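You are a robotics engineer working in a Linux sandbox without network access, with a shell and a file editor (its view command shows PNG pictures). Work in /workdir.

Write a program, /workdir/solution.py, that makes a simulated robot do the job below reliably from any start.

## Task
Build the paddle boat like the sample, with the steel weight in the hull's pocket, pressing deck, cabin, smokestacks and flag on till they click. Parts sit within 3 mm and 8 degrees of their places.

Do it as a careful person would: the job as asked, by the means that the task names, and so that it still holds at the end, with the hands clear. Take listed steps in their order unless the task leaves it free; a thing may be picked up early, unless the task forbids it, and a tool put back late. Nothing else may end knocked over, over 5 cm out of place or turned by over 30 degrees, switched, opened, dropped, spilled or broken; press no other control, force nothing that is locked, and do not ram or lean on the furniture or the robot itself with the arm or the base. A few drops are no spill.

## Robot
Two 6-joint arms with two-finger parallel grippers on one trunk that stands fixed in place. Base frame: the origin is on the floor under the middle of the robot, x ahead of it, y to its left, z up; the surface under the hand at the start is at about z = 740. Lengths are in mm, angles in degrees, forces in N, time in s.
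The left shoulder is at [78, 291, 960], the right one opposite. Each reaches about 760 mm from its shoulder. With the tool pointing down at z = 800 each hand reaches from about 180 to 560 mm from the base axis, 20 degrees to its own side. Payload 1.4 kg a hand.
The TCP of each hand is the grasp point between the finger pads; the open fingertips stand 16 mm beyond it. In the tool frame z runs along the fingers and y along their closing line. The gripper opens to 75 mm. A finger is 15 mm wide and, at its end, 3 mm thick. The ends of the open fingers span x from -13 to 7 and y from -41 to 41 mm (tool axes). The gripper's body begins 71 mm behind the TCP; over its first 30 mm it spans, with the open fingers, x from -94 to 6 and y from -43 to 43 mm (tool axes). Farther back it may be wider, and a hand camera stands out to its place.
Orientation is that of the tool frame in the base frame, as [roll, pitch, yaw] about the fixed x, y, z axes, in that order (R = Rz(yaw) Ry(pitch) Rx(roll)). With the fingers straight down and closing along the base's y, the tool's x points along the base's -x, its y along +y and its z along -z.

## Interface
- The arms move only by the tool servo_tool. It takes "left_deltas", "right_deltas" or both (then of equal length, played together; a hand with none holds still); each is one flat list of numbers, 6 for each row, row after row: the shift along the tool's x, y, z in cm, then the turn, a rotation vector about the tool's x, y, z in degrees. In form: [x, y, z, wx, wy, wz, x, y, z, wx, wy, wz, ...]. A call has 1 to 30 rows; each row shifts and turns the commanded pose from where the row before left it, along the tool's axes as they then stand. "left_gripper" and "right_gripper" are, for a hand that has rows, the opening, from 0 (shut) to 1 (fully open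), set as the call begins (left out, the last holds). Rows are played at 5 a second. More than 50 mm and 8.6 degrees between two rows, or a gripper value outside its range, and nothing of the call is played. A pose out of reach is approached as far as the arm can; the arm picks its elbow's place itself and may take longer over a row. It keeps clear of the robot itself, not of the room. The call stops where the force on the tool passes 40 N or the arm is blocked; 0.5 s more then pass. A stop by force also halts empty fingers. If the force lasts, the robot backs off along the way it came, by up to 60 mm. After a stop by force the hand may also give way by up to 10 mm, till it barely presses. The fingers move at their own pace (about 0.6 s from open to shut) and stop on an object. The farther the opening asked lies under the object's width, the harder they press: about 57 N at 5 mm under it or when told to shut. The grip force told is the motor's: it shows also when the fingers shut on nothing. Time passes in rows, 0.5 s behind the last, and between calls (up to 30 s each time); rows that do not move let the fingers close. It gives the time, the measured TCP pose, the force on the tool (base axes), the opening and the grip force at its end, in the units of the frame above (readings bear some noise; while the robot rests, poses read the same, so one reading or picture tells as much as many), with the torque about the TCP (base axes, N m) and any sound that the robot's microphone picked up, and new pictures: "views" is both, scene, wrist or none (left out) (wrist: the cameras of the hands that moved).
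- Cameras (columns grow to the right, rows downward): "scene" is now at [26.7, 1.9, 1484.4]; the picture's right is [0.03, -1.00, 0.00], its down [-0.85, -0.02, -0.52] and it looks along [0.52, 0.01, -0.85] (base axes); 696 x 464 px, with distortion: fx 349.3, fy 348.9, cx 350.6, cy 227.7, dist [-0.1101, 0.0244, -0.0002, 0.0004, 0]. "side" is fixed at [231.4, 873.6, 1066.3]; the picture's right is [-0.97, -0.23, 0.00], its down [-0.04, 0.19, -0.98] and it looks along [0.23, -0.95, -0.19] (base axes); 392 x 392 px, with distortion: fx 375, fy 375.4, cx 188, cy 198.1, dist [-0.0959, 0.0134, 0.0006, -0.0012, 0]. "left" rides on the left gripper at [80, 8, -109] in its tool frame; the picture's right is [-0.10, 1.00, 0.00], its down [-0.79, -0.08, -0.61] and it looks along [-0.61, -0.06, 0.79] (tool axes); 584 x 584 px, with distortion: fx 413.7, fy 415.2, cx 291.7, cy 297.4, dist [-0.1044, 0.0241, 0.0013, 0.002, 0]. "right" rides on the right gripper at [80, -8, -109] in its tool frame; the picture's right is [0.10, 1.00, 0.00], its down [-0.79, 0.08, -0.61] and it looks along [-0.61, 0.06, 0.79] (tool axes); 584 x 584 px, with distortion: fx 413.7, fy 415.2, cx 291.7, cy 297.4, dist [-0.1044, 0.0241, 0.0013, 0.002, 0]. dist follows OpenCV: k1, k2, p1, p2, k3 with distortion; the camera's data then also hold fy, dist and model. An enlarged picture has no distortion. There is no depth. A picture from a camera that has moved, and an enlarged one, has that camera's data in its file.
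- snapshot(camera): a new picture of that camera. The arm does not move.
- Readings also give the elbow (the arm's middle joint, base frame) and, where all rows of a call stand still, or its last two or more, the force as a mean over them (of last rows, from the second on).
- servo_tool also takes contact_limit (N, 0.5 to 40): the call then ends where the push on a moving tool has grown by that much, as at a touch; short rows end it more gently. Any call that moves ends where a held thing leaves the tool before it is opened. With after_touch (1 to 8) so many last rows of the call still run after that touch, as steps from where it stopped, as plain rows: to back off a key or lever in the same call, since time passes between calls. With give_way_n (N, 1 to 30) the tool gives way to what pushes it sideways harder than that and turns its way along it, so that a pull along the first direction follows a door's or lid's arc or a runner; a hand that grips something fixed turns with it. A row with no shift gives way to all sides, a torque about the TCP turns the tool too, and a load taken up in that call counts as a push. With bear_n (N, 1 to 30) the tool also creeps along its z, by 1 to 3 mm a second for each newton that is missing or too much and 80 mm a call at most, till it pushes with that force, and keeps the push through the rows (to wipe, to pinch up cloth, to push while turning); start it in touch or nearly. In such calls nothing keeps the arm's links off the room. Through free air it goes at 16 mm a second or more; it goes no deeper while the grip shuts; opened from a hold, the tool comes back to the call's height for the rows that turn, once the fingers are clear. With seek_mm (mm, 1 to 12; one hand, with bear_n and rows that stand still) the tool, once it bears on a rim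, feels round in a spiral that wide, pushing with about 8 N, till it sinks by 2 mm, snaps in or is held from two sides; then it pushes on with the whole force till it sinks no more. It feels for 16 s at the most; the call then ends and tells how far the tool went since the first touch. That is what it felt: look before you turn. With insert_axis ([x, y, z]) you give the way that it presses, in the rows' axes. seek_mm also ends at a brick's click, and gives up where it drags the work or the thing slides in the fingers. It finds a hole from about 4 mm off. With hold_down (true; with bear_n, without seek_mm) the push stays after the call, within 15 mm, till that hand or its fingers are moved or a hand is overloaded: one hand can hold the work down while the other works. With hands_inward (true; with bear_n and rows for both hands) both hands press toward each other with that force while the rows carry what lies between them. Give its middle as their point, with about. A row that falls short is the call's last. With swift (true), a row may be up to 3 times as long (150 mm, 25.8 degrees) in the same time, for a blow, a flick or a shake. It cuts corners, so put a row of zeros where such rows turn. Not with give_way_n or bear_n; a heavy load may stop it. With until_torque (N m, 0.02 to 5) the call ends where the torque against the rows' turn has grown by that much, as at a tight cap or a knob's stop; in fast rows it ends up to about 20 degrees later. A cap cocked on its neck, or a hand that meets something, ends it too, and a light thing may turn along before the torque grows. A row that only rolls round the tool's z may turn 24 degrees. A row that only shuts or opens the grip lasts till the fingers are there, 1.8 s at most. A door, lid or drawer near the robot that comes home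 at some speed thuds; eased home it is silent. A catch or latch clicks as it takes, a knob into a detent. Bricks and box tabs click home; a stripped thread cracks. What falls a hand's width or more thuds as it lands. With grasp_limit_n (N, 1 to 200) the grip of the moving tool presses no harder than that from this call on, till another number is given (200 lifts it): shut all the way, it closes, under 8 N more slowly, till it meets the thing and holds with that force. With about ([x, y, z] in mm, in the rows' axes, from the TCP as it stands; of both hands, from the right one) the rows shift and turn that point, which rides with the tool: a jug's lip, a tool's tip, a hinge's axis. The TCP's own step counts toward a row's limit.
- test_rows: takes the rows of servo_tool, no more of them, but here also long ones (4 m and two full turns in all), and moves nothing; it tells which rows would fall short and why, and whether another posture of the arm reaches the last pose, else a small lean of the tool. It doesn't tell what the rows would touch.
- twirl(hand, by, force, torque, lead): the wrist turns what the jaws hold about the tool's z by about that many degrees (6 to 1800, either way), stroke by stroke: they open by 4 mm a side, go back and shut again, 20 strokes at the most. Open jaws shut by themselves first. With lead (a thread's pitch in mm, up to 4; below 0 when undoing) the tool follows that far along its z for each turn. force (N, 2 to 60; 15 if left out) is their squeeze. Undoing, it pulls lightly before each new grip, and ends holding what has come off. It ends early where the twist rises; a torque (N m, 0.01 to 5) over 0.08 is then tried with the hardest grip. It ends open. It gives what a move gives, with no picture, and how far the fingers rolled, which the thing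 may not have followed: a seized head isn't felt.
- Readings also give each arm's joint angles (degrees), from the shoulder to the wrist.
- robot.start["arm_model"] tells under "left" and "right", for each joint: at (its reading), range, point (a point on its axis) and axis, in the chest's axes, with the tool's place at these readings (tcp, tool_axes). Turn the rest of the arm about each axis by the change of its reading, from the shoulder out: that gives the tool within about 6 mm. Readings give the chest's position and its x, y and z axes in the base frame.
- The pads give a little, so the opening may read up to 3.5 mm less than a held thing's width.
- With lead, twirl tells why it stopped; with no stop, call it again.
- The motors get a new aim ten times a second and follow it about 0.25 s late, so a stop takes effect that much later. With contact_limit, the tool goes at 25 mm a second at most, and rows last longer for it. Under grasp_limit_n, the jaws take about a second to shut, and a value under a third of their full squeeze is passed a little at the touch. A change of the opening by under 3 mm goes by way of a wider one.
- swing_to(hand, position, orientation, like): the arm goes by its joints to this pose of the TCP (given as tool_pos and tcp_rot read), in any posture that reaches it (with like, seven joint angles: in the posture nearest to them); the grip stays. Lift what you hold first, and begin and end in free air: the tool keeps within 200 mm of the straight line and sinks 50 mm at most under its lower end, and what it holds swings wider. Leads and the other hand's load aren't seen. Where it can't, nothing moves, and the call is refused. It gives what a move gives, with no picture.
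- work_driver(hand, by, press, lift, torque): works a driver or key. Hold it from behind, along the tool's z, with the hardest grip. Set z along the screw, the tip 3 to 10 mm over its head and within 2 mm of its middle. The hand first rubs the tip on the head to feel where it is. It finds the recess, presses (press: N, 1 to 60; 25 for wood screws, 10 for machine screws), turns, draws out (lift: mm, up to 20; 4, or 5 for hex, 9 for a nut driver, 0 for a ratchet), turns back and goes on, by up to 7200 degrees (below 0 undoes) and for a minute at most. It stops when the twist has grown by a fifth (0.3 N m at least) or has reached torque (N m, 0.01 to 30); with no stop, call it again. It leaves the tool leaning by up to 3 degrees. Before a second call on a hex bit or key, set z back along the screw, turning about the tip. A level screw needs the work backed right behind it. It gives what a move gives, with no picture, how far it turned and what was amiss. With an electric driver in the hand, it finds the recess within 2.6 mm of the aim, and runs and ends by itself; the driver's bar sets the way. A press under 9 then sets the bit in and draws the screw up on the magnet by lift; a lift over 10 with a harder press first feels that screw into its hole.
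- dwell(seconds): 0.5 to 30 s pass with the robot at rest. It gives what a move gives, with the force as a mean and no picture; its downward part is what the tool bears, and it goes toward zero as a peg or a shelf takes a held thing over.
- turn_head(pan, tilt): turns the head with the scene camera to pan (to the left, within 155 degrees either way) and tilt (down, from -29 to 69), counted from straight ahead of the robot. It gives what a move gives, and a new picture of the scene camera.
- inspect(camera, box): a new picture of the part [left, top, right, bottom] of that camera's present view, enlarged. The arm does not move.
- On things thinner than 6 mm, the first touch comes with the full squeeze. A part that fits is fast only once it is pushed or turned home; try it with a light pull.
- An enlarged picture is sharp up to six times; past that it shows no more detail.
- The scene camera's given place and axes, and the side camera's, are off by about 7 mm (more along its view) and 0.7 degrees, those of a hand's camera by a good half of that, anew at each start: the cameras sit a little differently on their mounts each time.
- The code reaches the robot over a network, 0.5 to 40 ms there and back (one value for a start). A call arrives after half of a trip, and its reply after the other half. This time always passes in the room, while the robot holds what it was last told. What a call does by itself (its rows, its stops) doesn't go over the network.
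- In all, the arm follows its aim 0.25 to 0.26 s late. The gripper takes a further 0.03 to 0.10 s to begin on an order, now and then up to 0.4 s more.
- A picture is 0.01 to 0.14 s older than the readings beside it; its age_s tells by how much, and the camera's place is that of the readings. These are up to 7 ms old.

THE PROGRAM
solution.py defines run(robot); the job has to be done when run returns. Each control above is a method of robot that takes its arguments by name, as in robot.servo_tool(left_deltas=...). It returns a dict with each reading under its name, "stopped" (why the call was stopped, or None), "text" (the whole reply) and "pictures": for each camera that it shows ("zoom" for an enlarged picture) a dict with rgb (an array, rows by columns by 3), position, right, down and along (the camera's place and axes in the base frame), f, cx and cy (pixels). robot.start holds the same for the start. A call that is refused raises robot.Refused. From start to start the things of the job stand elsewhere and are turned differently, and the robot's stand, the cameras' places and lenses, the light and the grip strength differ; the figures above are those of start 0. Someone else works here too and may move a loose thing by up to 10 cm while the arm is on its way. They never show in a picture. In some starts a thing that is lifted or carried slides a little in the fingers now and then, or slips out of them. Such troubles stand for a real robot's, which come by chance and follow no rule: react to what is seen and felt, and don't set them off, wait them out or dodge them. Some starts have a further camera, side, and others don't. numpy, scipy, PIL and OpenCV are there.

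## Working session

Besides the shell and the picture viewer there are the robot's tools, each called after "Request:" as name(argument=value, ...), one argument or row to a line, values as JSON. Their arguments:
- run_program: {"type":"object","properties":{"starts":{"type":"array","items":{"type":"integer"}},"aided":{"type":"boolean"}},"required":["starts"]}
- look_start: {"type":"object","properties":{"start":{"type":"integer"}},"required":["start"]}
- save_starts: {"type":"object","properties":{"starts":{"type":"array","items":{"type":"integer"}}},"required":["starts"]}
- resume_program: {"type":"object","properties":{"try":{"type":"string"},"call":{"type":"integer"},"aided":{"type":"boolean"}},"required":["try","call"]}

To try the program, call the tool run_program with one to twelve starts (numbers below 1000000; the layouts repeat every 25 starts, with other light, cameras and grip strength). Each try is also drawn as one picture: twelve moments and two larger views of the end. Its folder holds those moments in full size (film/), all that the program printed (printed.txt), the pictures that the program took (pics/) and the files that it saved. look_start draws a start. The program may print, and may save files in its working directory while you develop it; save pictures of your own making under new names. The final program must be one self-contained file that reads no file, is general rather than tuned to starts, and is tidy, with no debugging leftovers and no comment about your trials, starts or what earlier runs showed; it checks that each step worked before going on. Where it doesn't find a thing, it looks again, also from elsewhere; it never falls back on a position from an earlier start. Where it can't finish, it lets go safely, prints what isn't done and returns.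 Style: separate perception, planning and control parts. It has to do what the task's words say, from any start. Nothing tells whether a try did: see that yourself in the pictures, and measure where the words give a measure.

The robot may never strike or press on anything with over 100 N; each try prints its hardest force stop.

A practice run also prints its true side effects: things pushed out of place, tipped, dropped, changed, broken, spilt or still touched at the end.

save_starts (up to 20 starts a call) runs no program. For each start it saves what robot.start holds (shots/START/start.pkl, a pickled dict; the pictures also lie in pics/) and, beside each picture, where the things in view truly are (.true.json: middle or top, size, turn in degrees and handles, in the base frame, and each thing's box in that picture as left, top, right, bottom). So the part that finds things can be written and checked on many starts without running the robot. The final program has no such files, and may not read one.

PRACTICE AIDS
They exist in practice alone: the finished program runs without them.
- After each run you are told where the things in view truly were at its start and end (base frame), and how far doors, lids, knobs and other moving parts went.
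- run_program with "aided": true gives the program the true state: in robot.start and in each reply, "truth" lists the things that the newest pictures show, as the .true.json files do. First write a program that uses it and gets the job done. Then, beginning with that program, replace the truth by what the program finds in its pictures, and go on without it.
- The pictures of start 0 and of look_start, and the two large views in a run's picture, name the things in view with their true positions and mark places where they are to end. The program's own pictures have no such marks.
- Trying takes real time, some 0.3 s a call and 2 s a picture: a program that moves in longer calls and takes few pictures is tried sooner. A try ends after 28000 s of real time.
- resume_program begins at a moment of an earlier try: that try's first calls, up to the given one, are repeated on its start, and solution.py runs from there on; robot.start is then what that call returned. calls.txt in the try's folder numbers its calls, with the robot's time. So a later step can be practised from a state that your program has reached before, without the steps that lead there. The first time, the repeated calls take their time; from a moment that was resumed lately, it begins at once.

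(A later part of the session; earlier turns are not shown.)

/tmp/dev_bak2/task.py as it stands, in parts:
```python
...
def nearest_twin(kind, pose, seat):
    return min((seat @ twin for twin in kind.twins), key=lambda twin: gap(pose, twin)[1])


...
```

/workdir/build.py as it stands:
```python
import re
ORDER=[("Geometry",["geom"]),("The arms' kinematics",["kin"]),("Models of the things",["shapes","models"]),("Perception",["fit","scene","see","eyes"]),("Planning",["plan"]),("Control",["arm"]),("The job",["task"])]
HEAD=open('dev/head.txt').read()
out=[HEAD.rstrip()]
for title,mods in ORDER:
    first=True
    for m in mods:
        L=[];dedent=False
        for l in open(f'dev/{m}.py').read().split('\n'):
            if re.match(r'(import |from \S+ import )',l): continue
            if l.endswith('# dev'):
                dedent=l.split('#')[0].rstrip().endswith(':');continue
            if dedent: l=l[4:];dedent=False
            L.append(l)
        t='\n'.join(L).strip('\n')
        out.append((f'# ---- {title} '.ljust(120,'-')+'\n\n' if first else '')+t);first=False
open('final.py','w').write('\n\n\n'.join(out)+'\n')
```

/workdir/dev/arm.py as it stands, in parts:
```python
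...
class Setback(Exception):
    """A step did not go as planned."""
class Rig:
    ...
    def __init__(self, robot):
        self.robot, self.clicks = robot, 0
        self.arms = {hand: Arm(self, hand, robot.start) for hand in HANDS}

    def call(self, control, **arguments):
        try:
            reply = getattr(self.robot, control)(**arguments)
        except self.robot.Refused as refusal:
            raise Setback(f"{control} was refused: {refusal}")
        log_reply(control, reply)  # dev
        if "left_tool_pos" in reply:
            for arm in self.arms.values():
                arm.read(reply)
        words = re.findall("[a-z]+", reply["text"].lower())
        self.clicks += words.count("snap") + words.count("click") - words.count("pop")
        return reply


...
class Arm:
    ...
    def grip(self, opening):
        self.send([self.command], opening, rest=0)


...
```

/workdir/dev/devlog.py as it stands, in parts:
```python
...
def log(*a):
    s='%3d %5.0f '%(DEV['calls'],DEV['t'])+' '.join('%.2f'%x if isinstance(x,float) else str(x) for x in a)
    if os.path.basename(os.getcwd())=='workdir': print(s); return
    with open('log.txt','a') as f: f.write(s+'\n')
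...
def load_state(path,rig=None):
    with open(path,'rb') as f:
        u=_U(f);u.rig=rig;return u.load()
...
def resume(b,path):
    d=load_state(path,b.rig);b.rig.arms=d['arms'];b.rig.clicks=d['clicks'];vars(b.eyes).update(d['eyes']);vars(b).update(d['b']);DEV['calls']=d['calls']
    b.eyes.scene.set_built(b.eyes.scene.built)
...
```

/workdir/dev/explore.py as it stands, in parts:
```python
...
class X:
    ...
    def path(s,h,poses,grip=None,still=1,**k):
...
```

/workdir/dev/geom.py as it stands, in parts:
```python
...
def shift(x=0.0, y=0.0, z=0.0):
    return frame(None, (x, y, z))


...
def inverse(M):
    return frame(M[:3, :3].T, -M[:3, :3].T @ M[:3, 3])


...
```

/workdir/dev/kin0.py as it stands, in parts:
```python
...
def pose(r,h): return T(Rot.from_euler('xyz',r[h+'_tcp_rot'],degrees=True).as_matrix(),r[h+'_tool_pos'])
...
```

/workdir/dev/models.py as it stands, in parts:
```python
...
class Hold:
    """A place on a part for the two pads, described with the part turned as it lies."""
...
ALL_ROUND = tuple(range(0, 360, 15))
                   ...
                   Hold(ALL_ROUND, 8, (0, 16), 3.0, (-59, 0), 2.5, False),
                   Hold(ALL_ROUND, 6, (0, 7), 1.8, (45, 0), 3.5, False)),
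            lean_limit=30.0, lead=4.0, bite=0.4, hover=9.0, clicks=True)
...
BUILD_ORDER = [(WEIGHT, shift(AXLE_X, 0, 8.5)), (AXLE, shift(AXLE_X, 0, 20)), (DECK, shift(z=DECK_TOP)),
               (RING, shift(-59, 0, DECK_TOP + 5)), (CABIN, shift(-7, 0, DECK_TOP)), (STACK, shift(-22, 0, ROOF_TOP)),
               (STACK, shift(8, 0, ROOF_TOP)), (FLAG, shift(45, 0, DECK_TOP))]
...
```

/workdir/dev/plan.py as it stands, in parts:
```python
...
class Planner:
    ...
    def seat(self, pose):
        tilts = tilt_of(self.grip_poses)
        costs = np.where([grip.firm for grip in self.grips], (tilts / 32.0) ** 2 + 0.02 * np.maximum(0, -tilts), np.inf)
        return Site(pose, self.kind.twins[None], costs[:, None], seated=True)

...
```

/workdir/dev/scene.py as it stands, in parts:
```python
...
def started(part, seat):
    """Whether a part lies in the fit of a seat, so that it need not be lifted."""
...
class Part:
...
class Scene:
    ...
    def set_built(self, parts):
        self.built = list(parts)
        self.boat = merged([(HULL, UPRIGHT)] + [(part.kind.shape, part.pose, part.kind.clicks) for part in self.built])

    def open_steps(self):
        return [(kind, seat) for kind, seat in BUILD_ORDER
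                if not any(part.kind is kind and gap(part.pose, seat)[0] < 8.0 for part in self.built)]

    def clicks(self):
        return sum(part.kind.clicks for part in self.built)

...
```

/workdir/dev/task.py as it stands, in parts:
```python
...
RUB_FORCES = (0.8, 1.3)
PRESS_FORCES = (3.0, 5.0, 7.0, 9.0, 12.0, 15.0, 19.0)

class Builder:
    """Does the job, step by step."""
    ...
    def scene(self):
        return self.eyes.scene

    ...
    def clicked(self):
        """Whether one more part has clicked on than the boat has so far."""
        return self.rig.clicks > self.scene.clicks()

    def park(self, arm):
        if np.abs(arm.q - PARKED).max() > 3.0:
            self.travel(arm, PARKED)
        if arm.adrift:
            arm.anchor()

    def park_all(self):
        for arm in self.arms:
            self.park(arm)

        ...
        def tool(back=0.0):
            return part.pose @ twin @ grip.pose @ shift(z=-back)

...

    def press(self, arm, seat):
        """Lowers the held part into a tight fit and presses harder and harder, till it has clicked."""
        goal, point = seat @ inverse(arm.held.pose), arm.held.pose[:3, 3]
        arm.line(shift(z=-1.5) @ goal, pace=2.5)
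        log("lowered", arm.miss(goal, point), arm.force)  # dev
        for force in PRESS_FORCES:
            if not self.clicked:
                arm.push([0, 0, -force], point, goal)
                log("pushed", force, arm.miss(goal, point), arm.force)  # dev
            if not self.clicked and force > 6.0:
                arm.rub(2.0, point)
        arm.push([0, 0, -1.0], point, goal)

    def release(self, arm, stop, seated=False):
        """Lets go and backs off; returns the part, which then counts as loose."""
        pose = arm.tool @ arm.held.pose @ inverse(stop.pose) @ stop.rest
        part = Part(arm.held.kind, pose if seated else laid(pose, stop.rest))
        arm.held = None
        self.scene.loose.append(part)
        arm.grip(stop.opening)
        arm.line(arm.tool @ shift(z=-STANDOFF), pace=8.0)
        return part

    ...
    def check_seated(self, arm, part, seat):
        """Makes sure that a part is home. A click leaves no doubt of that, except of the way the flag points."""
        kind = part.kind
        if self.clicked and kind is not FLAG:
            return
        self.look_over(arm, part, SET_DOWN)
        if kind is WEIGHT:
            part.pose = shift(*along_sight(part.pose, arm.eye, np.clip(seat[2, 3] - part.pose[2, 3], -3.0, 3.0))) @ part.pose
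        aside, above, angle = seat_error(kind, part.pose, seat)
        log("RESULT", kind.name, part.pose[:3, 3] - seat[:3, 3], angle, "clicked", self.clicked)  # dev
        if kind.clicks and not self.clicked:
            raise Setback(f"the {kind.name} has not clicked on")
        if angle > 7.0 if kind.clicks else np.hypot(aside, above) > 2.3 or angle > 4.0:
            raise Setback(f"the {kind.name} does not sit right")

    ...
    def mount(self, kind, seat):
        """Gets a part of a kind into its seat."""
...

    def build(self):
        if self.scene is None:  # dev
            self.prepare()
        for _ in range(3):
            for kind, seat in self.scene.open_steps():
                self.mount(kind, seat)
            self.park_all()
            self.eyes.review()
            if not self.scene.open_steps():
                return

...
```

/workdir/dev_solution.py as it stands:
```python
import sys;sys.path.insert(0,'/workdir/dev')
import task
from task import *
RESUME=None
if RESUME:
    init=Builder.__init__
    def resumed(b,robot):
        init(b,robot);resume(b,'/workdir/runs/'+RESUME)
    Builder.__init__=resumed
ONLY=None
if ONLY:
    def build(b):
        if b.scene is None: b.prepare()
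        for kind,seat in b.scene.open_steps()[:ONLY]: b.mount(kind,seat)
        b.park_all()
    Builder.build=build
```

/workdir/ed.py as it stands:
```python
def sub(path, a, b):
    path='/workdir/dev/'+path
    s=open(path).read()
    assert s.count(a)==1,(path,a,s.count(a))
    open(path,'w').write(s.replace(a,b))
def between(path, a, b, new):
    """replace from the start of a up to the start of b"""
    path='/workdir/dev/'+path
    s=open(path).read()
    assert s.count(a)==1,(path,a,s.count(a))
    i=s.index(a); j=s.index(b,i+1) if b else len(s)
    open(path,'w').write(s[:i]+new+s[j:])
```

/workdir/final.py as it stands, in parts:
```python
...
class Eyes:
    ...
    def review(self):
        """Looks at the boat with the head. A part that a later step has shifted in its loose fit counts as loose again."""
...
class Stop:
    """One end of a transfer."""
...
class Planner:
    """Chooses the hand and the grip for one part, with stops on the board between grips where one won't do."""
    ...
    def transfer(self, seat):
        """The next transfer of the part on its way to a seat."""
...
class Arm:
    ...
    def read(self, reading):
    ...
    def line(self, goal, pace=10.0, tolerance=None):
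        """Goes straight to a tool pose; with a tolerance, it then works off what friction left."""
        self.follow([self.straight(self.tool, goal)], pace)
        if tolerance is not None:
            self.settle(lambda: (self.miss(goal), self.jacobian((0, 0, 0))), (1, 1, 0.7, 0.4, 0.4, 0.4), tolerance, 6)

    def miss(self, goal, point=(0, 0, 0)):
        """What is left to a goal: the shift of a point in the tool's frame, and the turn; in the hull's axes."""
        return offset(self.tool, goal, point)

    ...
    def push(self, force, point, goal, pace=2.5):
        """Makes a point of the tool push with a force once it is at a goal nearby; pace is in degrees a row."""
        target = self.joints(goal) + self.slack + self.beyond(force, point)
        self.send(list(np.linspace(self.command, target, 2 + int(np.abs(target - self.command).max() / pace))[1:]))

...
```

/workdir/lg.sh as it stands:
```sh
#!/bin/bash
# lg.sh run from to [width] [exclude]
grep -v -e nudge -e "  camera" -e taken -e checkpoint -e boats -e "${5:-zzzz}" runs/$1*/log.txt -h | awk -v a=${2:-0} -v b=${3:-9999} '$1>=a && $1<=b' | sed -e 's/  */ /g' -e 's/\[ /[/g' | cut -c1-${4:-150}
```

```bash
cd /workdir; python - <<'E'
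from ed import *
sub('arm.py',"        self.robot, self.clicks = robot, 0\n","        self.robot, self.clicks, self.popped = robot, 0, False\n")
sub('arm.py','''words.count("click") - words.count("pop")\n''','''words.count("click") - words.count("pop")\n        self.popped |= "pop" in words\n''')
sub('task.py',"""        if kind.clicks and not self.clicked:
            raise Setback(f"the {kind.name} has not clicked on")""","""        if kind.clicks and not (self.clicked or self.rig.popped and started(part, seat)):
            raise Setback(f"the {kind.name} has not clicked on")""")
sub('task.py',"""    def build(self):
""",'''    def secure(self):
        """A pop does not tell which part came loose, so they are pressed on anew, the last one first, till it is made good."""
        for part in [part for part in reversed(self.scene.built) if part.kind.clicks] * 2:
            if self.rig.clicks < self.scene.clicks():
                self.mount(part.kind, self.scene.loosen(part))
        if self.rig.clicks < self.scene.clicks():
            print("There was a pop, but no part clicks when it is pressed again.")
        self.rig.clicks, self.rig.popped = self.scene.clicks(), False

    def build(self):
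''')
sub('task.py',"""                self.mount(kind, seat)
            self.park_all()""","""                self.mount(kind, seat)
                self.secure()
            self.park_all()""")
sub('scene.py',"""    def open_steps(self):""",'''    def loosen(self, seated):
        """Makes the boat's part in a seat count as loose again; returns that seat."""
        self.set_built(part for part in self.built if gap(part.pose, seated.pose)[0] > 1.0)
        self.loose.append(Part(seated.kind, seated.pose))
        return seated.pose

    def open_steps(self):''')
sub('models.py',"""                   Hold(ALL_ROUND, 6, (0, 7), 1.8, (45, 0), 3.5, False)),""","""                   Hold(ALL_ROUND, 6, (0, 7), 1.8, (45, 0), 3.5, False),
                   Hold(ALL_ROUND[::2], 8, (11, 16), 12.0, (-59, 0), 5.0, False)),""")
sub('plan.py',"""        costs = np.where([grip.firm for grip in self.grips], (tilts / 32.0) ** 2 + 0.02 * np.maximum(0, -tilts), np.inf)""",
"""        usable = np.array([grip.firm for grip in self.grips]) | started(self.part, pose)
        costs = np.where(usable, (tilts / 32.0) ** 2 + 0.02 * np.maximum(0, -tilts), np.inf)""")
sub('devlog.py',"b.rig.clicks=d['clicks'];","b.rig.clicks=d['clicks'];")
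E
grep -n "def started" -A10 dev/scene.py
```

```text
54:def started(part, seat):
55-    """Whether a part lies in the fit of a seat, so that it need not be lifted."""
56-    aside, above, angle = seat_error(part.kind, part.pose, seat)
57-    if part.kind is FLAG:
58-        angle = FLAG.lean(part.pose)    # it can still be turned on its peg
59-    depth = min(part.kind.lead - part.kind.bite, 10.0 if part.kind.clicks else 3.0)
60-    return part.kind is not WEIGHT and aside < (4.5 if part.kind is AXLE else 2.2) and above < depth and angle < 5.0
61-
62-
63-class Part:
64-    def __init__(self, kind, pose, score=0.0):
```

```bash
cd /workdir; cat > t29.py <<'E'
import sys,glob,time;sys.path.insert(0,'/workdir/dev')
from task import *
from devlog import load_state
from multiprocessing import Pool
def one(D):
    d=load_state(sorted(glob.glob(D+'/c*.pkl'))[-1]);scene=d['eyes']['scene'];arms=d['b']['arms'];out=[]
    for k in range(2,8):
        if k==3: continue
        scene.loose=[];scene.set_built(Part(*s) for s in BUILD_ORDER)
        seat=scene.loosen(scene.built[k]);t0=time.time()
        try:
            t=Planner(scene,arms,scene.loose[0]).transfer(seat)
            out.append('%s %s w%d c%.1f %s %.0fs'%(scene.loose[0].kind.name[:5],t.arm.hand[0],t.grip.width,t.cost,'' if t.final else 'MOVE',time.time()-t0))
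        except Setback as e: out.append('%s NONE'%scene.loose[0].kind.name[:5])
    return D[5:]+' '+' | '.join(out)
if __name__=='__main__':
    with Pool(4) as p:
        for r in p.imap(one,sorted(glob.glob('runs/03[67]*'))): print(r,flush=True)
E
nproc; OMP_NUM_THREADS=1 OPENBLAS_NUM_THREADS=1 python t29.py
```

```text
2
036_start223 deck l w8 c9.7  17s | cabin l w40 c2.1  2s | smoke l w19 c0.4  2s | smoke l w19 c0.6  1s | flag r w16 c1.2  2s
036_start224 deck l w8 c9.7  14s | cabin l w56 c2.7  1s | smoke l w19 c0.9  1s | smoke l w19 c1.6  2s | flag r w16 c2.1  1s
036_start225 deck l w8 c9.7  18s | cabin l w40 c1.9  2s | smoke l w19 c0.3  1s | smoke l w19 c0.6  1s | flag r w16 c1.2  2s
036_start226 deck r w8 c9.7  12s | cabin r w56 c2.4  2s | smoke r w19 c1.4  3s | smoke r w19 c0.8  1s | flag r w16 c1.0  1s
036_start227 deck r w8 c9.4  14s | cabin r w40 c1.6  1s | smoke r w19 c0.0  1s | smoke r w19 c0.1  1s | flag r w16 c0.6  2s
036_start228 deck r w8 c9.7  17s | cabin r w40 c1.8  2s | smoke r w19 c0.6  2s | smoke r w19 c0.3  1s | flag r w16 c0.6  1s
036_start229 deck l w8 c9.6  4s | cabin l w56 c3.6  1s | smoke l w19 c2.3  2s | smoke l w19 c3.5  5s | flag r w16 c4.6  1s
036_start230 deck l w8 c9.7  16s | cabin r w56 c2.4  2s | smoke r w19 c1.0  1s | smoke r w19 c0.4  1s | flag r w16 c0.7  1s
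036_start231 deck l w8 c9.7  24s | cabin l w40 c1.9  2s | smoke l w19 c0.3  1s | smoke r w19 c0.4  1s | flag r w16 c0.6  1s
036_start232 deck r w8 c9.7  13s | cabin r w56 c2.4  2s | smoke r w19 c1.2  2s | smoke r w19 c0.8  1s | flag r w16 c0.8  1s
036_start233 deck l w8 c9.7  10s | cabin l w56 c2.8  1s | smoke l w19 c1.3  2s | smoke l w19 c2.2  4s | flag r w16 c2.3  1s
036_start234 deck l w8 c9.7  17s | cabin l w40 c2.4  2s | smoke l w19 c0.5  1s | smoke r w19 c0.7  1s | flag r w16 c0.7  1s
037_start235 deck l w8 c9.8  14s | cabin l w40 c1.9  1s | smoke l w19 c0.3  1s | smoke l w19 c0.7  2s | flag r w16 c1.0  1s
037_start236 deck l w8 c9.8  8s | cabin r w56 c2.9  1s | smoke l w19 c2.0  4s | smoke r w19 c1.2  1s | flag r w16 c1.2  1s
037_start237 deck l w8 c9.8  6s | cabin l w56 c3.9  1s | smoke l w19 c2.6  2s | smoke r w19 c3.6  4s | flag r w16 c4.3  1s
037_start238 deck r w8 c9.7  13s | cabin r w40 c1.6  1s | smoke r w19 c0.1  1s | smoke r w19 c0.1  1s | flag r w16 c0.6  1s
037_start239 deck l w8 c9.7  8s | cabin l w56 c2.8  1s | smoke l w19 c1.2  1s | smoke l w19 c1.8  2s | flag r w16 c2.9  1s
037_start240 deck r w8 c9.6  12s | cabin r w40 c1.6  1s | smoke r w19 c0.1  1s | smoke r w19 c0.1  1s | flag r w16 c0.6  1s
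037_start241 deck l w8 c10.8  4s | cabin r w56 c4.1  1s | smoke l w19 c3.5  3s | smoke r w19 c2.7  2s | flag r w16 c3.6  1s
037_start242 deck l w8 c11.3  3s | cabin l w56 c6.2  1s | smoke l w19 c4.4  2s | smoke r w19 c4.5  2s | flag r w16 c7.0  1s
037_start243 deck l w8 c9.7  12s | cabin l w40 c2.6  1s | smoke l w19 c0.6  1s | smoke r w19 c1.1  1s | flag r w16 c0.8  0s
037_start244 deck l w8 c10.1  4s | cabin l w56 c4.1  1s | smoke l w19 c2.9  2s | smoke r w19 c3.8  3s | flag r w16 c4.6  1s
037_start245 deck l w8 c9.7  11s | cabin r w56 c2.4  1s | smoke l w19 c1.1  1s | smoke r w19 c0.7  1s | flag r w16 c0.7  0s
037_start246 deck l w8 c10.9  4s | cabin r w56 c3.8  1s | smoke l w19 c3.8  4s | smoke r w19 c2.4  2s | flag r w16 c3.1  0s
```

```bash
cd /workdir; cat > exp_re.py <<'E'
import sys;sys.path.insert(0,'/workdir/dev')
from task import *
from devlog import load_state
R='/workdir/runs/037_start238/'
def run(robot):
    b=Builder(robot);resume(b,R+'c230.pkl')
    d=load_state(R+'v289.pkl',b.rig);arm=d['arm'];b.rig.arms[arm.hand]=arm
    b.arms=[b.rig.arms[a.hand] for a in b.arms]
    b.eyes.scene=d['scene'];b.scene.set_built(b.scene.built)
    for a in b.rig.arms.values(): a.read(robot.start)
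    arm.command=arm.q.copy();arm.adrift=True;b.rig.popped=True
    seat=nearest_twin(STACK,arm.tool@arm.held.pose,BUILD_ORDER[6][1])
    part=b.release(arm,Stop(0,seat,43.0,seat),seated=True)
    b.check_seated(arm,part,seat)
    b.scene.loose.remove(part);b.scene.set_built(b.scene.built+[Part(STACK,seat)])
    b.park(arm)
    b.secure();log('SECURED')
    b.build();log('BUILT')
    b.rig.clicks-=1;b.rig.popped=True
    b.secure();b.park_all();b.eyes.review()
E
cp exp_re.py solution.py
```

```text
(no output)
```

Request:
resume_program(
  try="037_start238",
  call=290,
)

```text
start 238: the program ran to its end; ended at 1130 s after 407 calls; force stops 0; side effects: none; picture: runs/041_start238/film.png
truly, at the start (base frame, mm): steel weight middle [515.0, -70.0, 745.0], turned 43.0 degrees; paddle wheel axle middle [699.0, -81.0, 770.0], turned 31.0 degrees; orange life ring middle [190.0, -546.0, 757.0], turned 0.0 degrees; white deck middle [668.0, -303.0, 764.0], turned 19.0 degrees; yellow cabin middle [446.0, -196.0, 768.0], turned -3.0 degrees; red smokestack middle [175.0, -460.0, 765.0], turned -74.0 degrees; red smokestack middle [361.0, -303.0, 765.0], turned -111.0 degrees; green flag middle [241.0, -388.0, 775.0], turned 89.0 degrees; blue hull middle [482.0, -331.0, 766.0], turned -135.0 degrees; boat work board middle [472.0, -331.0, 750.0], turned -135.0 degrees; sample boat middle [355.0, -557.0, 793.0], turned -135.0 degrees
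truly, at the end (base frame, mm): paddle wheel axle middle [495.0, -317.0, 772.0], turned -135.0 degrees; orange life ring middle [523.0, -290.0, 788.0], turned 128.0 degrees; white deck middle [482.0, -330.0, 788.0], turned -135.0 degrees; yellow cabin middle [486.0, -325.0, 799.0], turned 45.0 degrees; red smokestack middle [476.0, -336.0, 821.0], turned -14.0 degrees; red smokestack middle [497.0, -315.0, 821.0], turned -113.0 degrees; green flag middle [445.0, -367.0, 807.0], turned -135.0 degrees
Setback: the deck is not where it was.
Setback: the deck is not where it was.
There was a pop, but no part clicks when it is pressed again.
```

```bash
cd /workdir; ./lg.sh 041_start238 0 999 150 | grep "PLAN\|heard\|SETB\|RESULT\|SECURED\|BUILT\|REVIEW\|gripped"
```

```text
233 451 RESULT smokestack [-0.3 -0.1 -1.1] 1.27 clicked False
235 456 PLAN smokestack right 0.12 final True w 19 43.00 43.00 [8. 0. 67.6] tilt [5. 5.]
241 465 gripped 17.60 19
259 498 RESULT smokestack [-0. 0.3 -0.5] 0.93 clicked False
259 498 PLAN smokestack right 0.14 final True w 19 43.00 43.00 [-22. 0. 67.6] tilt [5. 5.]
270 512 gripped 17.60 19
288 546 RESULT smokestack [-0.5 -0.2 -0.6] 0.61 clicked False
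288 546 PLAN cabin right 1.63 final True w 40 64.00 64.00 [-7. 0. 46.3] tilt [0. 0.]
296 560 >> heard: snap
296 560 gripped 39.00 40
301 565 SECURED
301 565 PLAN flag right 0.67 final True w 16 40.00 40.00 [210.8 -131.3 23.4] tilt [15.2 15. ]
308 579 gripped 14.70 16
327 606 >> heard: snap
332 611 RESULT flag [-1.5 -0.3 -1.6] 2.22 clicked True
340 616 REVIEW paddle wheel axle 0.92 [-0.1 -0.5 -0. ]
340 616 REVIEW life ring 0.80 [0.1 1. 0. ]
340 616 BUILT
340 616 PLAN flag right 0.63 final True w 16 40.00 40.00 [51.6 0. 53.5] tilt [15. 15.]
346 627 gripped 14.70 16
362 659 >> heard: pop
364 661 RESULT flag [-1. -0.5 -1.3] 1.40 clicked False
364 661 PLAN cabin right 1.62 final True w 40 64.00 64.00 [-7. 0. 46.3] tilt [0. 0.]
372 673 gripped 39.00 40
390 705 RESULT cabin [-0.2 0.3 -0.6] 1.11 clicked False
390 705 PLAN smokestack right 0.14 final True w 19 43.00 43.00 [-22. 0. 67.6] tilt [5. 5.]
399 718 gripped 17.60 19
417 751 RESULT smokestack [-0.4 0. -0.8] 0.91 clicked False
417 751 PLAN smokestack right 0.12 final True w 19 43.00 43.00 [8. 0. 67.6] tilt [5. 5.]
423 760 gripped 17.60 19
430 773 >> heard: pop
441 793 RESULT smokestack [0.1 -0.1 -0.3] 0.78 clicked False
441 793 PLAN deck right 9.72 final True w 8 32.00 32.00 [0. 0. 35.9] tilt [5. 5.]
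446 806 SETBACK Setback('the deck is not where it was') 
454 814 PLAN deck right 9.96 final True w 8 32.00 32.00 [-0.4 0.1 35.8] tilt [24.8 25. ]
462 837 gripped 6.40 8
481 873 RESULT deck [-0. 0.2 -1.1] 2.64 clicked False
481 873 PLAN flag right 0.62 final True w 16 40.00 40.00 [51.6 0. 53.5] tilt [15. 15.]
490 886 >> heard: snap
490 886 gripped 14.70 16
508 919 RESULT flag [0.8 -0.3 -0.5] 0.64 clicked False
508 919 PLAN cabin right 1.62 final True w 40 64.00 64.00 [-7. 0. 46.3] tilt [0. 0.]
517 932 gripped 39.00 40
520 935 >> heard: snap
535 964 RESULT cabin [-0.1 0.4 -0.5] 1.67 clicked False
535 964 PLAN smokestack right 0.14 final True w 19 43.00 43.00 [-22. 0. 67.6] tilt [5. 5.]
542 974 gripped 17.30 19
555 1002 >> heard: pop
560 1007 RESULT smokestack [-0.1 0.2 -0.2] 0.61 clicked False
560 1007 PLAN smokestack right 0.12 final True w 19 43.00 43.00 [8. 0. 67.6] tilt [5. 5.]
570 1018 gripped 17.60 19
588 1051 RESULT smokestack [-0.1 -0.3 -0.6] 0.84 clicked False
588 1051 PLAN deck right 9.73 final True w 8 32.00 32.00 [0. 0. 35.9] tilt [5. 5.]
593 1061 SETBACK Setback('the deck is not where it was') 
601 1068 PLAN deck right 10.25 final True w 8 32.00 32.00 [-0.6 0.1 35.8] tilt [24.7 25. ]
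610 1087 gripped 6.40 8
629 1125 RESULT deck [-0.4 -2.1 -1.2] 1.63 clicked False
637 1130 REVIEW paddle wheel axle 0.93 [-0.1 -0.6 -0. ]
637 1130 REVIEW life ring 0.82 [0.8 0.9 -0. ]
```

```bash
cd /workdir; ./lg.sh 041_start238 346 364 150; echo; ./lg.sh 041_start238 423 441 150; echo; ./lg.sh 041_start238 490 522 150;echo; ./lg.sh 041_start238 542 560 150; echo; ./lg.sh 041_start238 441 462 150
```

```text
346 627 gripped 14.70 16
347 628 lowered [0.3 0.4 0.7 -0.2 0.1 -0.7] [3. 0.9 -0.8]
348 629 pushed 3.00 [0.3 0.4 1. -0.2 0.1 -0.7] [4.3 -0.4 3. ]
349 630 pushed 5.00 [0.3 0.5 1.1 -0.2 0.1 -0.7] [3.6 0.1 4.3]
350 631 pushed 7.00 [0.2 0.7 1.5 -0.1 0.2 -0.7] [1.4 -0.2 5.1]
352 636 pushed 9.00 [-0.4 1. 2.2 -0.1 0.1 -0.7] [0.9 -0.2 7.9]
354 641 pushed 12.00 [-0.2 1.4 2.5 -0. 0. -0.6] [2.5 -1.1 11.1]
356 646 pushed 15.00 [-0.6 1.9 2.7 0.1 0.1 -0.6] [0.3 -0.4 11.6]
358 651 pushed 19.00 [-0.6 2.1 3.3 0.2 0.1 -0.6] [2.4 -1.2 16.7]
361 656 placed 0.51 False [-0.3 0.7 0.4 -0.1 -0.1 -0. ]
361 656 sight flag 0.67 [0.6 0. 0. 0.1 -0.7 0.3] [61.6 52.3]
362 659 >> heard: pop
364 661 placed 0.71 True [-1.3 -0.9 0.1 -0. 0.6 -0.4]
364 661 sight flag 0.90 [-0.5 -0.4 -0.4 -0.2 -0.4 0.5] [87. 71.4]
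364 661 RESULT flag [-1. -0.5 -1.3] 1.40 clicked False
364 661 PLAN cabin right 1.62 final True w 40 64.00 64.00 [-7. 0. 46.3] tilt [0. 0.]
364 661 route 3 32.00

423 760 gripped 17.60 19
424 761 lowered [-0. 0.4 -0.3 0.4 0.2 0.1] [5.5 -0.3 1.1]
425 762 pushed 3.00 [-0.1 0.5 0.2 0.3 0.1 0.1] [6.9 0.1 4.7]
426 763 pushed 5.00 [-0.2 0.5 0.5 0.3 0.1 0.1] [5.3 -0.1 6.6]
427 764 pushed 7.00 [-0.4 1. 1. 0.3 0.1 0.1] [1.7 0.3 6. ]
429 769 pushed 9.00 [-0.2 1.1 1.3 0.3 0.1 0.1] [1.2 0. 7.5]
430 773 >> heard: pop
431 774 pushed 12.00 [-0.5 1.4 1.9 0.2 -0. 0.1] [-0.6 -0.6 10.1]
433 779 pushed 15.00 [-0.5 1.5 2.1 0.3 0. 0.1] [-3.2 0.2 12.5]
435 784 pushed 19.00 [-0.5 1.8 2.7 0.4 0. 0.1] [-0.3 -1.1 17.2]
438 789 placed 0.73 False [-0.1 0.2 -0.3 -0.1 -0.1 0.2]
438 789 sight smokestack 0.71 [0.3 -0.1 -0.5 -0.2 0.4 -0. ] [70.1 72.5]
441 793 placed 0.78 False [-0.2 -0.1 -0. 0.1 0. 0.1]
441 793 sight smokestack 0.84 [-0.2 -0.3 0.4 0.1 0.4 -0.2] [77.8 79.2]
441 793 RESULT smokestack [0.1 -0.1 -0.3] 0.78 clicked False
441 793 PLAN deck right 9.72 final True w 8 32.00 32.00 [0. 0. 35.9] tilt [5. 5.]
441 793 route 1 32.00

490 886 >> heard: snap
490 886 gripped 14.70 16
491 887 lowered [-0.7 -0.1 0.6 -0. 0.5 -0.6] [4.4 -0.4 -1.4]
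492 888 pushed 3.00 [-1. 0.3 1.2 -0.1 0.5 -0.6] [5. -1. 1.5]
493 889 pushed 5.00 [-1. 0.3 1.2 -0.1 0.5 -0.6] [-0.8 -1. 2.4]
494 890 pushed 7.00 [-1.1 0.5 1.5 -0.1 0.5 -0.5] [-0.2 -0.1 5.4]
496 895 pushed 9.00 [-1.5 1.2 2.1 0. 0.5 -0.4] [1.4 0.7 7.6]
498 900 pushed 12.00 [-1.4 1.3 2.1 0. 0.5 -0.4] [2.4 -1.3 9.6]
500 904 pushed 15.00 [-1.7 1.5 2.4 0.1 0.6 -0.2] [-0.6 -0.7 12.9]
502 909 pushed 19.00 [-2.1 2.1 3.3 0.2 0.6 -0.2] [1.6 -0.7 16.9]
505 914 placed 0.49 False [-0.7 0.4 -0.1 -0.1 -0.1 -0. ]
505 914 sight flag 0.70 [0.2 -0.1 0.6 -0.4 1.1 0.3] [62.2 54.7]
508 919 placed 0.63 False [0.2 -0.7 0.4 0.1 0.1 -0.1]
508 919 sight flag 0.90 [-0.2 -0.3 -0.4 -0.1 -1.1 0.1] [87.2 59.3]
508 919 RESULT flag [0.8 -0.3 -0.5] 0.64 clicked False
508 919 PLAN cabin right 1.62 final True w 40 64.00 64.00 [-7. 0. 46.3] tilt [0. 0.]
508 919 route 3 32.00
510 923 placed 0.62 False [0.5 -0.8 -0. -0.1 0.2 -0.1]
510 923 sight cabin 0.83 [0. 0.1 -0.2 -0.1 0.6 -0.4] [70.1 63. ]
510 923 route 3 32.00
512 925 placed 0.57 False [-0. -0.7 -0.3 -0.3 0.1 -0.1]
512 925 sight cabin 0.82 [-0. -0.1 0.2 -0.5 -0.2 -0. ] [67.7 55.7]
514 927 placed 0.55 False [-0.2 -0.2 0.3 0. -0. 0. ]
514 927 sight cabin 0.80 [-0.1 -0.1 -0.1 -0.1 -0. -0.1] [65.7 55.8]
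517 932 gripped 39.00 40
518 933 lowered [-0.1 -0.6 -0.4 -0.1 0.1 0.1] [-0.2 0.4 0.9]
519 934 pushed 3.00 [-0.1 -0.5 -0.4 -0. 0.1 0.1] [5.3 0.7 2.3]
520 935 >> heard: snap
520 935 pushed 5.00 [-0.3 0. 1.2 0.1 0.1 0.1] [5.4 -0.3 4.8]
521 936 pushed 7.00 [-0.5 0.4 1.7 0.1 0.1 0.1] [-2.6 1. 5.4]

542 974 gripped 17.30 19
543 975 lowered [0.2 0.1 -0.4 0.3 0.1 0. ] [6.2 -0.7 1.4]
544 976 pushed 3.00 [0.2 0.2 0. 0.3 0.1 0. ] [5.9 -0.8 3.5]
545 977 pushed 5.00 [0.2 0.3 0.1 0.3 0.1 0. ] [-2. 0.1 4.1]
546 978 pushed 7.00 [0. 0.4 0.5 0.3 0.1 0. ] [4.6 0. 6.5]
548 983 pushed 9.00 [0.1 0.6 1.2 0.1 -0.1 0. ] [2.6 -0.6 8.5]
550 988 pushed 12.00 [0.1 0.6 1.4 0.2 0. 0. ] [1.4 0.7 9.4]
552 993 pushed 15.00 [-0.1 0.9 2.3 0.1 -0.1 0. ] [4.2 0.2 12.4]
554 998 pushed 19.00 [-0.2 0.9 2.8 0.2 -0.1 0. ] [-0.6 -0.1 16.8]
555 1002 >> heard: pop
557 1003 placed 0.46 False [-0.4 -0.5 -0.1 -0.1 0. 0. ]
557 1003 sight smokestack 0.56 [0.1 0.1 -0.7 0.1 1.4 -0. ] [52.7 46.6]
560 1007 placed 0.46 False [0.3 -0.2 0.4 -0. -0.1 0.1]
560 1007 sight smokestack 0.64 [0.2 -0.2 0.1 -0.2 -0.8 0.3] [61.4 45.7]
560 1007 RESULT smokestack [-0.1 0.2 -0.2] 0.61 clicked False
560 1007 PLAN smokestack right 0.12 final True w 19 43.00 43.00 [8. 0. 67.6] tilt [5. 5.]
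560 1007 route 1 32.00

441 793 placed 0.78 False [-0.2 -0.1 -0. 0.1 0. 0.1]
441 793 sight smokestack 0.84 [-0.2 -0.3 0.4 0.1 0.4 -0.2] [77.8 79.2]
441 793 RESULT smokestack [0.1 -0.1 -0.3] 0.78 clicked False
441 793 PLAN deck right 9.72 final True w 8 32.00 32.00 [0. 0. 35.9] tilt [5. 5.]
441 793 route 1 32.00
443 802 placed 0.72 False [0.1 0.5 -0.4 -0. -0.1 0.2]
443 802 sight deck 1.00 [0. 0. 0. 0. 0. 0.] []
443 802 route 3 32.00
445 806 placed 0.41 False [0.1 -0.1 -0.3 0. 0. 0. ]
445 806 sight deck 0.45 [-0.7 0.3 -0.4 -0.1 -0.1 0.3] [47.8 38.8]
446 806 placed 0.24 False [0.3 -0.1 -0.2 0. 0. 0. ]
446 806 search 27.60 deck 0.43 [-16.9 -74.1 43.8]
446 806 SETBACK Setback('the deck is not where it was') 
446 806 route 1 32.00
454 814 head 0.57
454 814 at seat deck 0.97 [-0.4 0.1 -0. ]
454 814 found deck 0.97 [-0.4 0.1 35.8] lean 0 up 1.0
454 814 PLAN deck right 9.96 final True w 8 32.00 32.00 [-0.4 0.1 35.8] tilt [24.8 25. ]
454 814 route 1 32.00
456 826 placed 0.58 False [0.1 -0.1 -0.2 0. -0. 0.1]
456 826 sight deck 1.00 [0. 0. 0. 0. 0. 0.] []
456 826 route 3 32.00
458 832 placed 0.80 False [0.8 0.4 0.2 0. -0. 0.1]
458 832 sight deck 0.98 [0.3 -0.2 0.1 0.2 -0.1 0.8] [98.2 81.6]
460 834 placed 0.84 False [-0.1 -0.5 0.1 0.1 -0. -0. ]
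460 834 sight deck 0.95 [0. 0.1 -0.1 0. 0.1 -0. ] [98.3 85.2]
462 837 gripped 6.40 8
```

```bash
cd /workdir; python - <<'E'
from ed import *
between('task.py','''    def press(self, arm, seat):''','    def release(','''    def press(self, arm, seat):
        """Lowers the held part into a tight fit and presses harder and harder, till it has clicked.

        After a pop it may be on already, so it is only pressed lightly: more could loosen the part under it."""
        goal, point = seat @ inverse(arm.held.pose), arm.held.pose[:3, 3]
        arm.line(shift(z=-1.5) @ goal, pace=2.5)
        log("lowered", arm.miss(goal, point), arm.force)  # dev
        for force in PRESS_FORCES:
            if self.clicked or self.rig.popped and force > 9.0:
                break
            if force > 7.0 and not self.rig.popped:
                arm.rub(2.0, point)
            if not self.clicked:
                arm.push([0, 0, -force], point, goal)
                log("pushed", force, arm.miss(goal, point), arm.force)  # dev
        arm.push([0, 0, -1.0], point, goal)

''')
sub('scene.py',"        self.built = list(parts)\n","        self.built = sorted(parts, key=lambda part: [kind for kind, _ in BUILD_ORDER].index(part.kind))\n")
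sub('task.py',"PRESS_FORCES = (3.0, 5.0, 7.0, 9.0, 12.0, 15.0, 19.0)","PRESS_FORCES = (3.0, 5.0, 7.0, 9.0, 12.0, 15.0, 19.0, 19.0)")
E
cp exp_re.py solution.py
```

```text
(no output)
```

Request:
resume_program(
  try="037_start238",
  call=290,
)

```text
start 238: the program ran to its end; ended at 830 s after 291 calls; force stops 0; side effects: none; picture: runs/042_start238/film.png
truly, at the start (base frame, mm): steel weight middle [515.0, -70.0, 745.0], turned 43.0 degrees; paddle wheel axle middle [699.0, -81.0, 770.0], turned 31.0 degrees; orange life ring middle [190.0, -546.0, 757.0], turned 0.0 degrees; white deck middle [668.0, -303.0, 764.0], turned 19.0 degrees; yellow cabin middle [446.0, -196.0, 768.0], turned -3.0 degrees; red smokestack middle [175.0, -460.0, 765.0], turned -74.0 degrees; red smokestack middle [361.0, -303.0, 765.0], turned -111.0 degrees; green flag middle [241.0, -388.0, 775.0], turned 89.0 degrees; blue hull middle [482.0, -331.0, 766.0], turned -135.0 degrees; boat work board middle [472.0, -331.0, 750.0], turned -135.0 degrees; sample boat middle [355.0, -557.0, 793.0], turned -135.0 degrees
truly, at the end (base frame, mm): paddle wheel axle middle [495.0, -318.0, 772.0], turned -135.0 degrees; orange life ring middle [525.0, -290.0, 788.0], turned 129.0 degrees; white deck middle [482.0, -331.0, 788.0], turned -135.0 degrees; yellow cabin middle [487.0, -326.0, 799.0], turned 45.0 degrees; red smokestack middle [477.0, -337.0, 821.0], turned -14.0 degrees; red smokestack middle [498.0, -316.0, 821.0], turned -112.0 degrees; green flag middle [446.0, -368.0, 807.0], turned -135.0 degrees
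Setback: the deck is not where it was.
Setback: the deck is not where it was.
There was a pop, but no part clicks when it is pressed again.
```

```bash
cd /workdir; ./lg.sh 042_start238 0 999 150 | grep "PLAN\|heard\|SETB\|RESULT\|SECURED\|BUILT\|REVIEW"
```

```text
233 451 RESULT smokestack [-0.3 -0.1 -1. ] 1.36 clicked False
235 456 PLAN smokestack right 0.12 final True w 19 43.00 43.00 [8. 0. 67.6] tilt [5. 5.]
251 474 RESULT smokestack [-0.1 0.1 -0.6] 1.02 clicked False
251 474 PLAN smokestack right 0.14 final True w 19 43.00 43.00 [-22. 0. 67.6] tilt [5. 5.]
268 494 RESULT smokestack [-0.7 0.2 -0.7] 0.83 clicked False
268 494 PLAN cabin right 1.63 final True w 40 64.00 64.00 [-7. 0. 46.3] tilt [0. 0.]
276 506 >> heard: snap
281 512 SECURED
281 512 PLAN flag right 0.67 final True w 16 40.00 40.00 [210.8 -131.3 23.4] tilt [15.2 15. ]
298 541 >> heard: snap
303 546 RESULT flag [-1.5 -0.3 -1.6] 1.09 clicked True
311 551 REVIEW paddle wheel axle 0.94 [0.1 -0.6 -0.1]
311 551 REVIEW life ring 0.81 [0.1 0.6 0. ]
311 551 BUILT
311 551 PLAN flag right 0.63 final True w 16 40.00 40.00 [51.6 0. 53.5] tilt [15. 15.]
329 572 RESULT flag [-1. -0.4 -1. ] 0.85 clicked False
329 572 PLAN smokestack right 0.14 final True w 19 43.00 43.00 [-22. 0. 67.6] tilt [5. 5.]
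345 592 RESULT smokestack [-0.3 -0. 0. ] 0.63 clicked False
345 592 PLAN smokestack right 0.12 final True w 19 43.00 43.00 [8. 0. 67.6] tilt [5. 5.]
361 611 RESULT smokestack [-0.2 -0.1 -0.5] 0.99 clicked False
361 611 PLAN cabin right 1.63 final True w 40 64.00 64.00 [-7. 0. 46.3] tilt [0. 0.]
379 631 RESULT cabin [-0.1 0.5 -0.4] 1.73 clicked False
379 631 PLAN deck right 9.74 final True w 8 32.00 32.00 [0. 0. 35.9] tilt [5. 5.]
384 645 SETBACK Setback('the deck is not where it was') 
392 653 PLAN deck right 10.24 final True w 8 32.00 32.00 [-0.4 -0.1 35.7] tilt [24.8 25. ]
411 690 RESULT deck [0.2 0.1 -0.2] 0.19 clicked False
411 690 PLAN flag right 0.62 final True w 16 40.00 40.00 [51.6 0. 53.5] tilt [15. 15.]
429 711 RESULT flag [-1.6 -0.2 -1.8] 1.09 clicked False
429 711 PLAN smokestack right 0.14 final True w 19 43.00 43.00 [-22. 0. 67.6] tilt [5. 5.]
440 726 >> heard: pop
445 731 RESULT smokestack [-0.1 0.2 -0.3] 0.87 clicked False
445 731 PLAN smokestack right 0.12 final True w 19 43.00 43.00 [8. 0. 67.6] tilt [5. 5.]
461 749 RESULT smokestack [-0.3 -0.1 -0.6] 1.09 clicked False
461 749 PLAN cabin right 1.63 final True w 40 64.00 64.00 [-7. 0. 46.3] tilt [0. 0.]
471 762 >> heard: snap
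481 771 RESULT cabin [-1.4 0.4 -2.2] 0.77 clicked False
481 771 PLAN deck right 9.74 final True w 8 32.00 32.00 [0. 0. 35.9] tilt [5. 5.]
486 785 SETBACK Setback('the deck is not where it was') 
494 792 PLAN deck right 10.77 final True w 8 32.00 24.00 [-0.4 0. 35.7] tilt [14.8 15. ]
513 825 RESULT deck [-0. -0.1 -0.6] 0.34 clicked False
521 830 REVIEW paddle wheel axle 0.93 [0.1 -0.7 -0.1]
521 830 REVIEW life ring 0.79 [-0.1 0.7 0. ]
```

```bash
cd /workdir; python build.py; python -c "import final"; cp final.py /tmp/final_v2.py; cp dev_solution.py solution.py; echo "# v3" >> solution.py; du -sh runs; df -h /workdir | tail -1
```

```text
15G	runs
/dev/vda        252G   16G   66G  20% /
```

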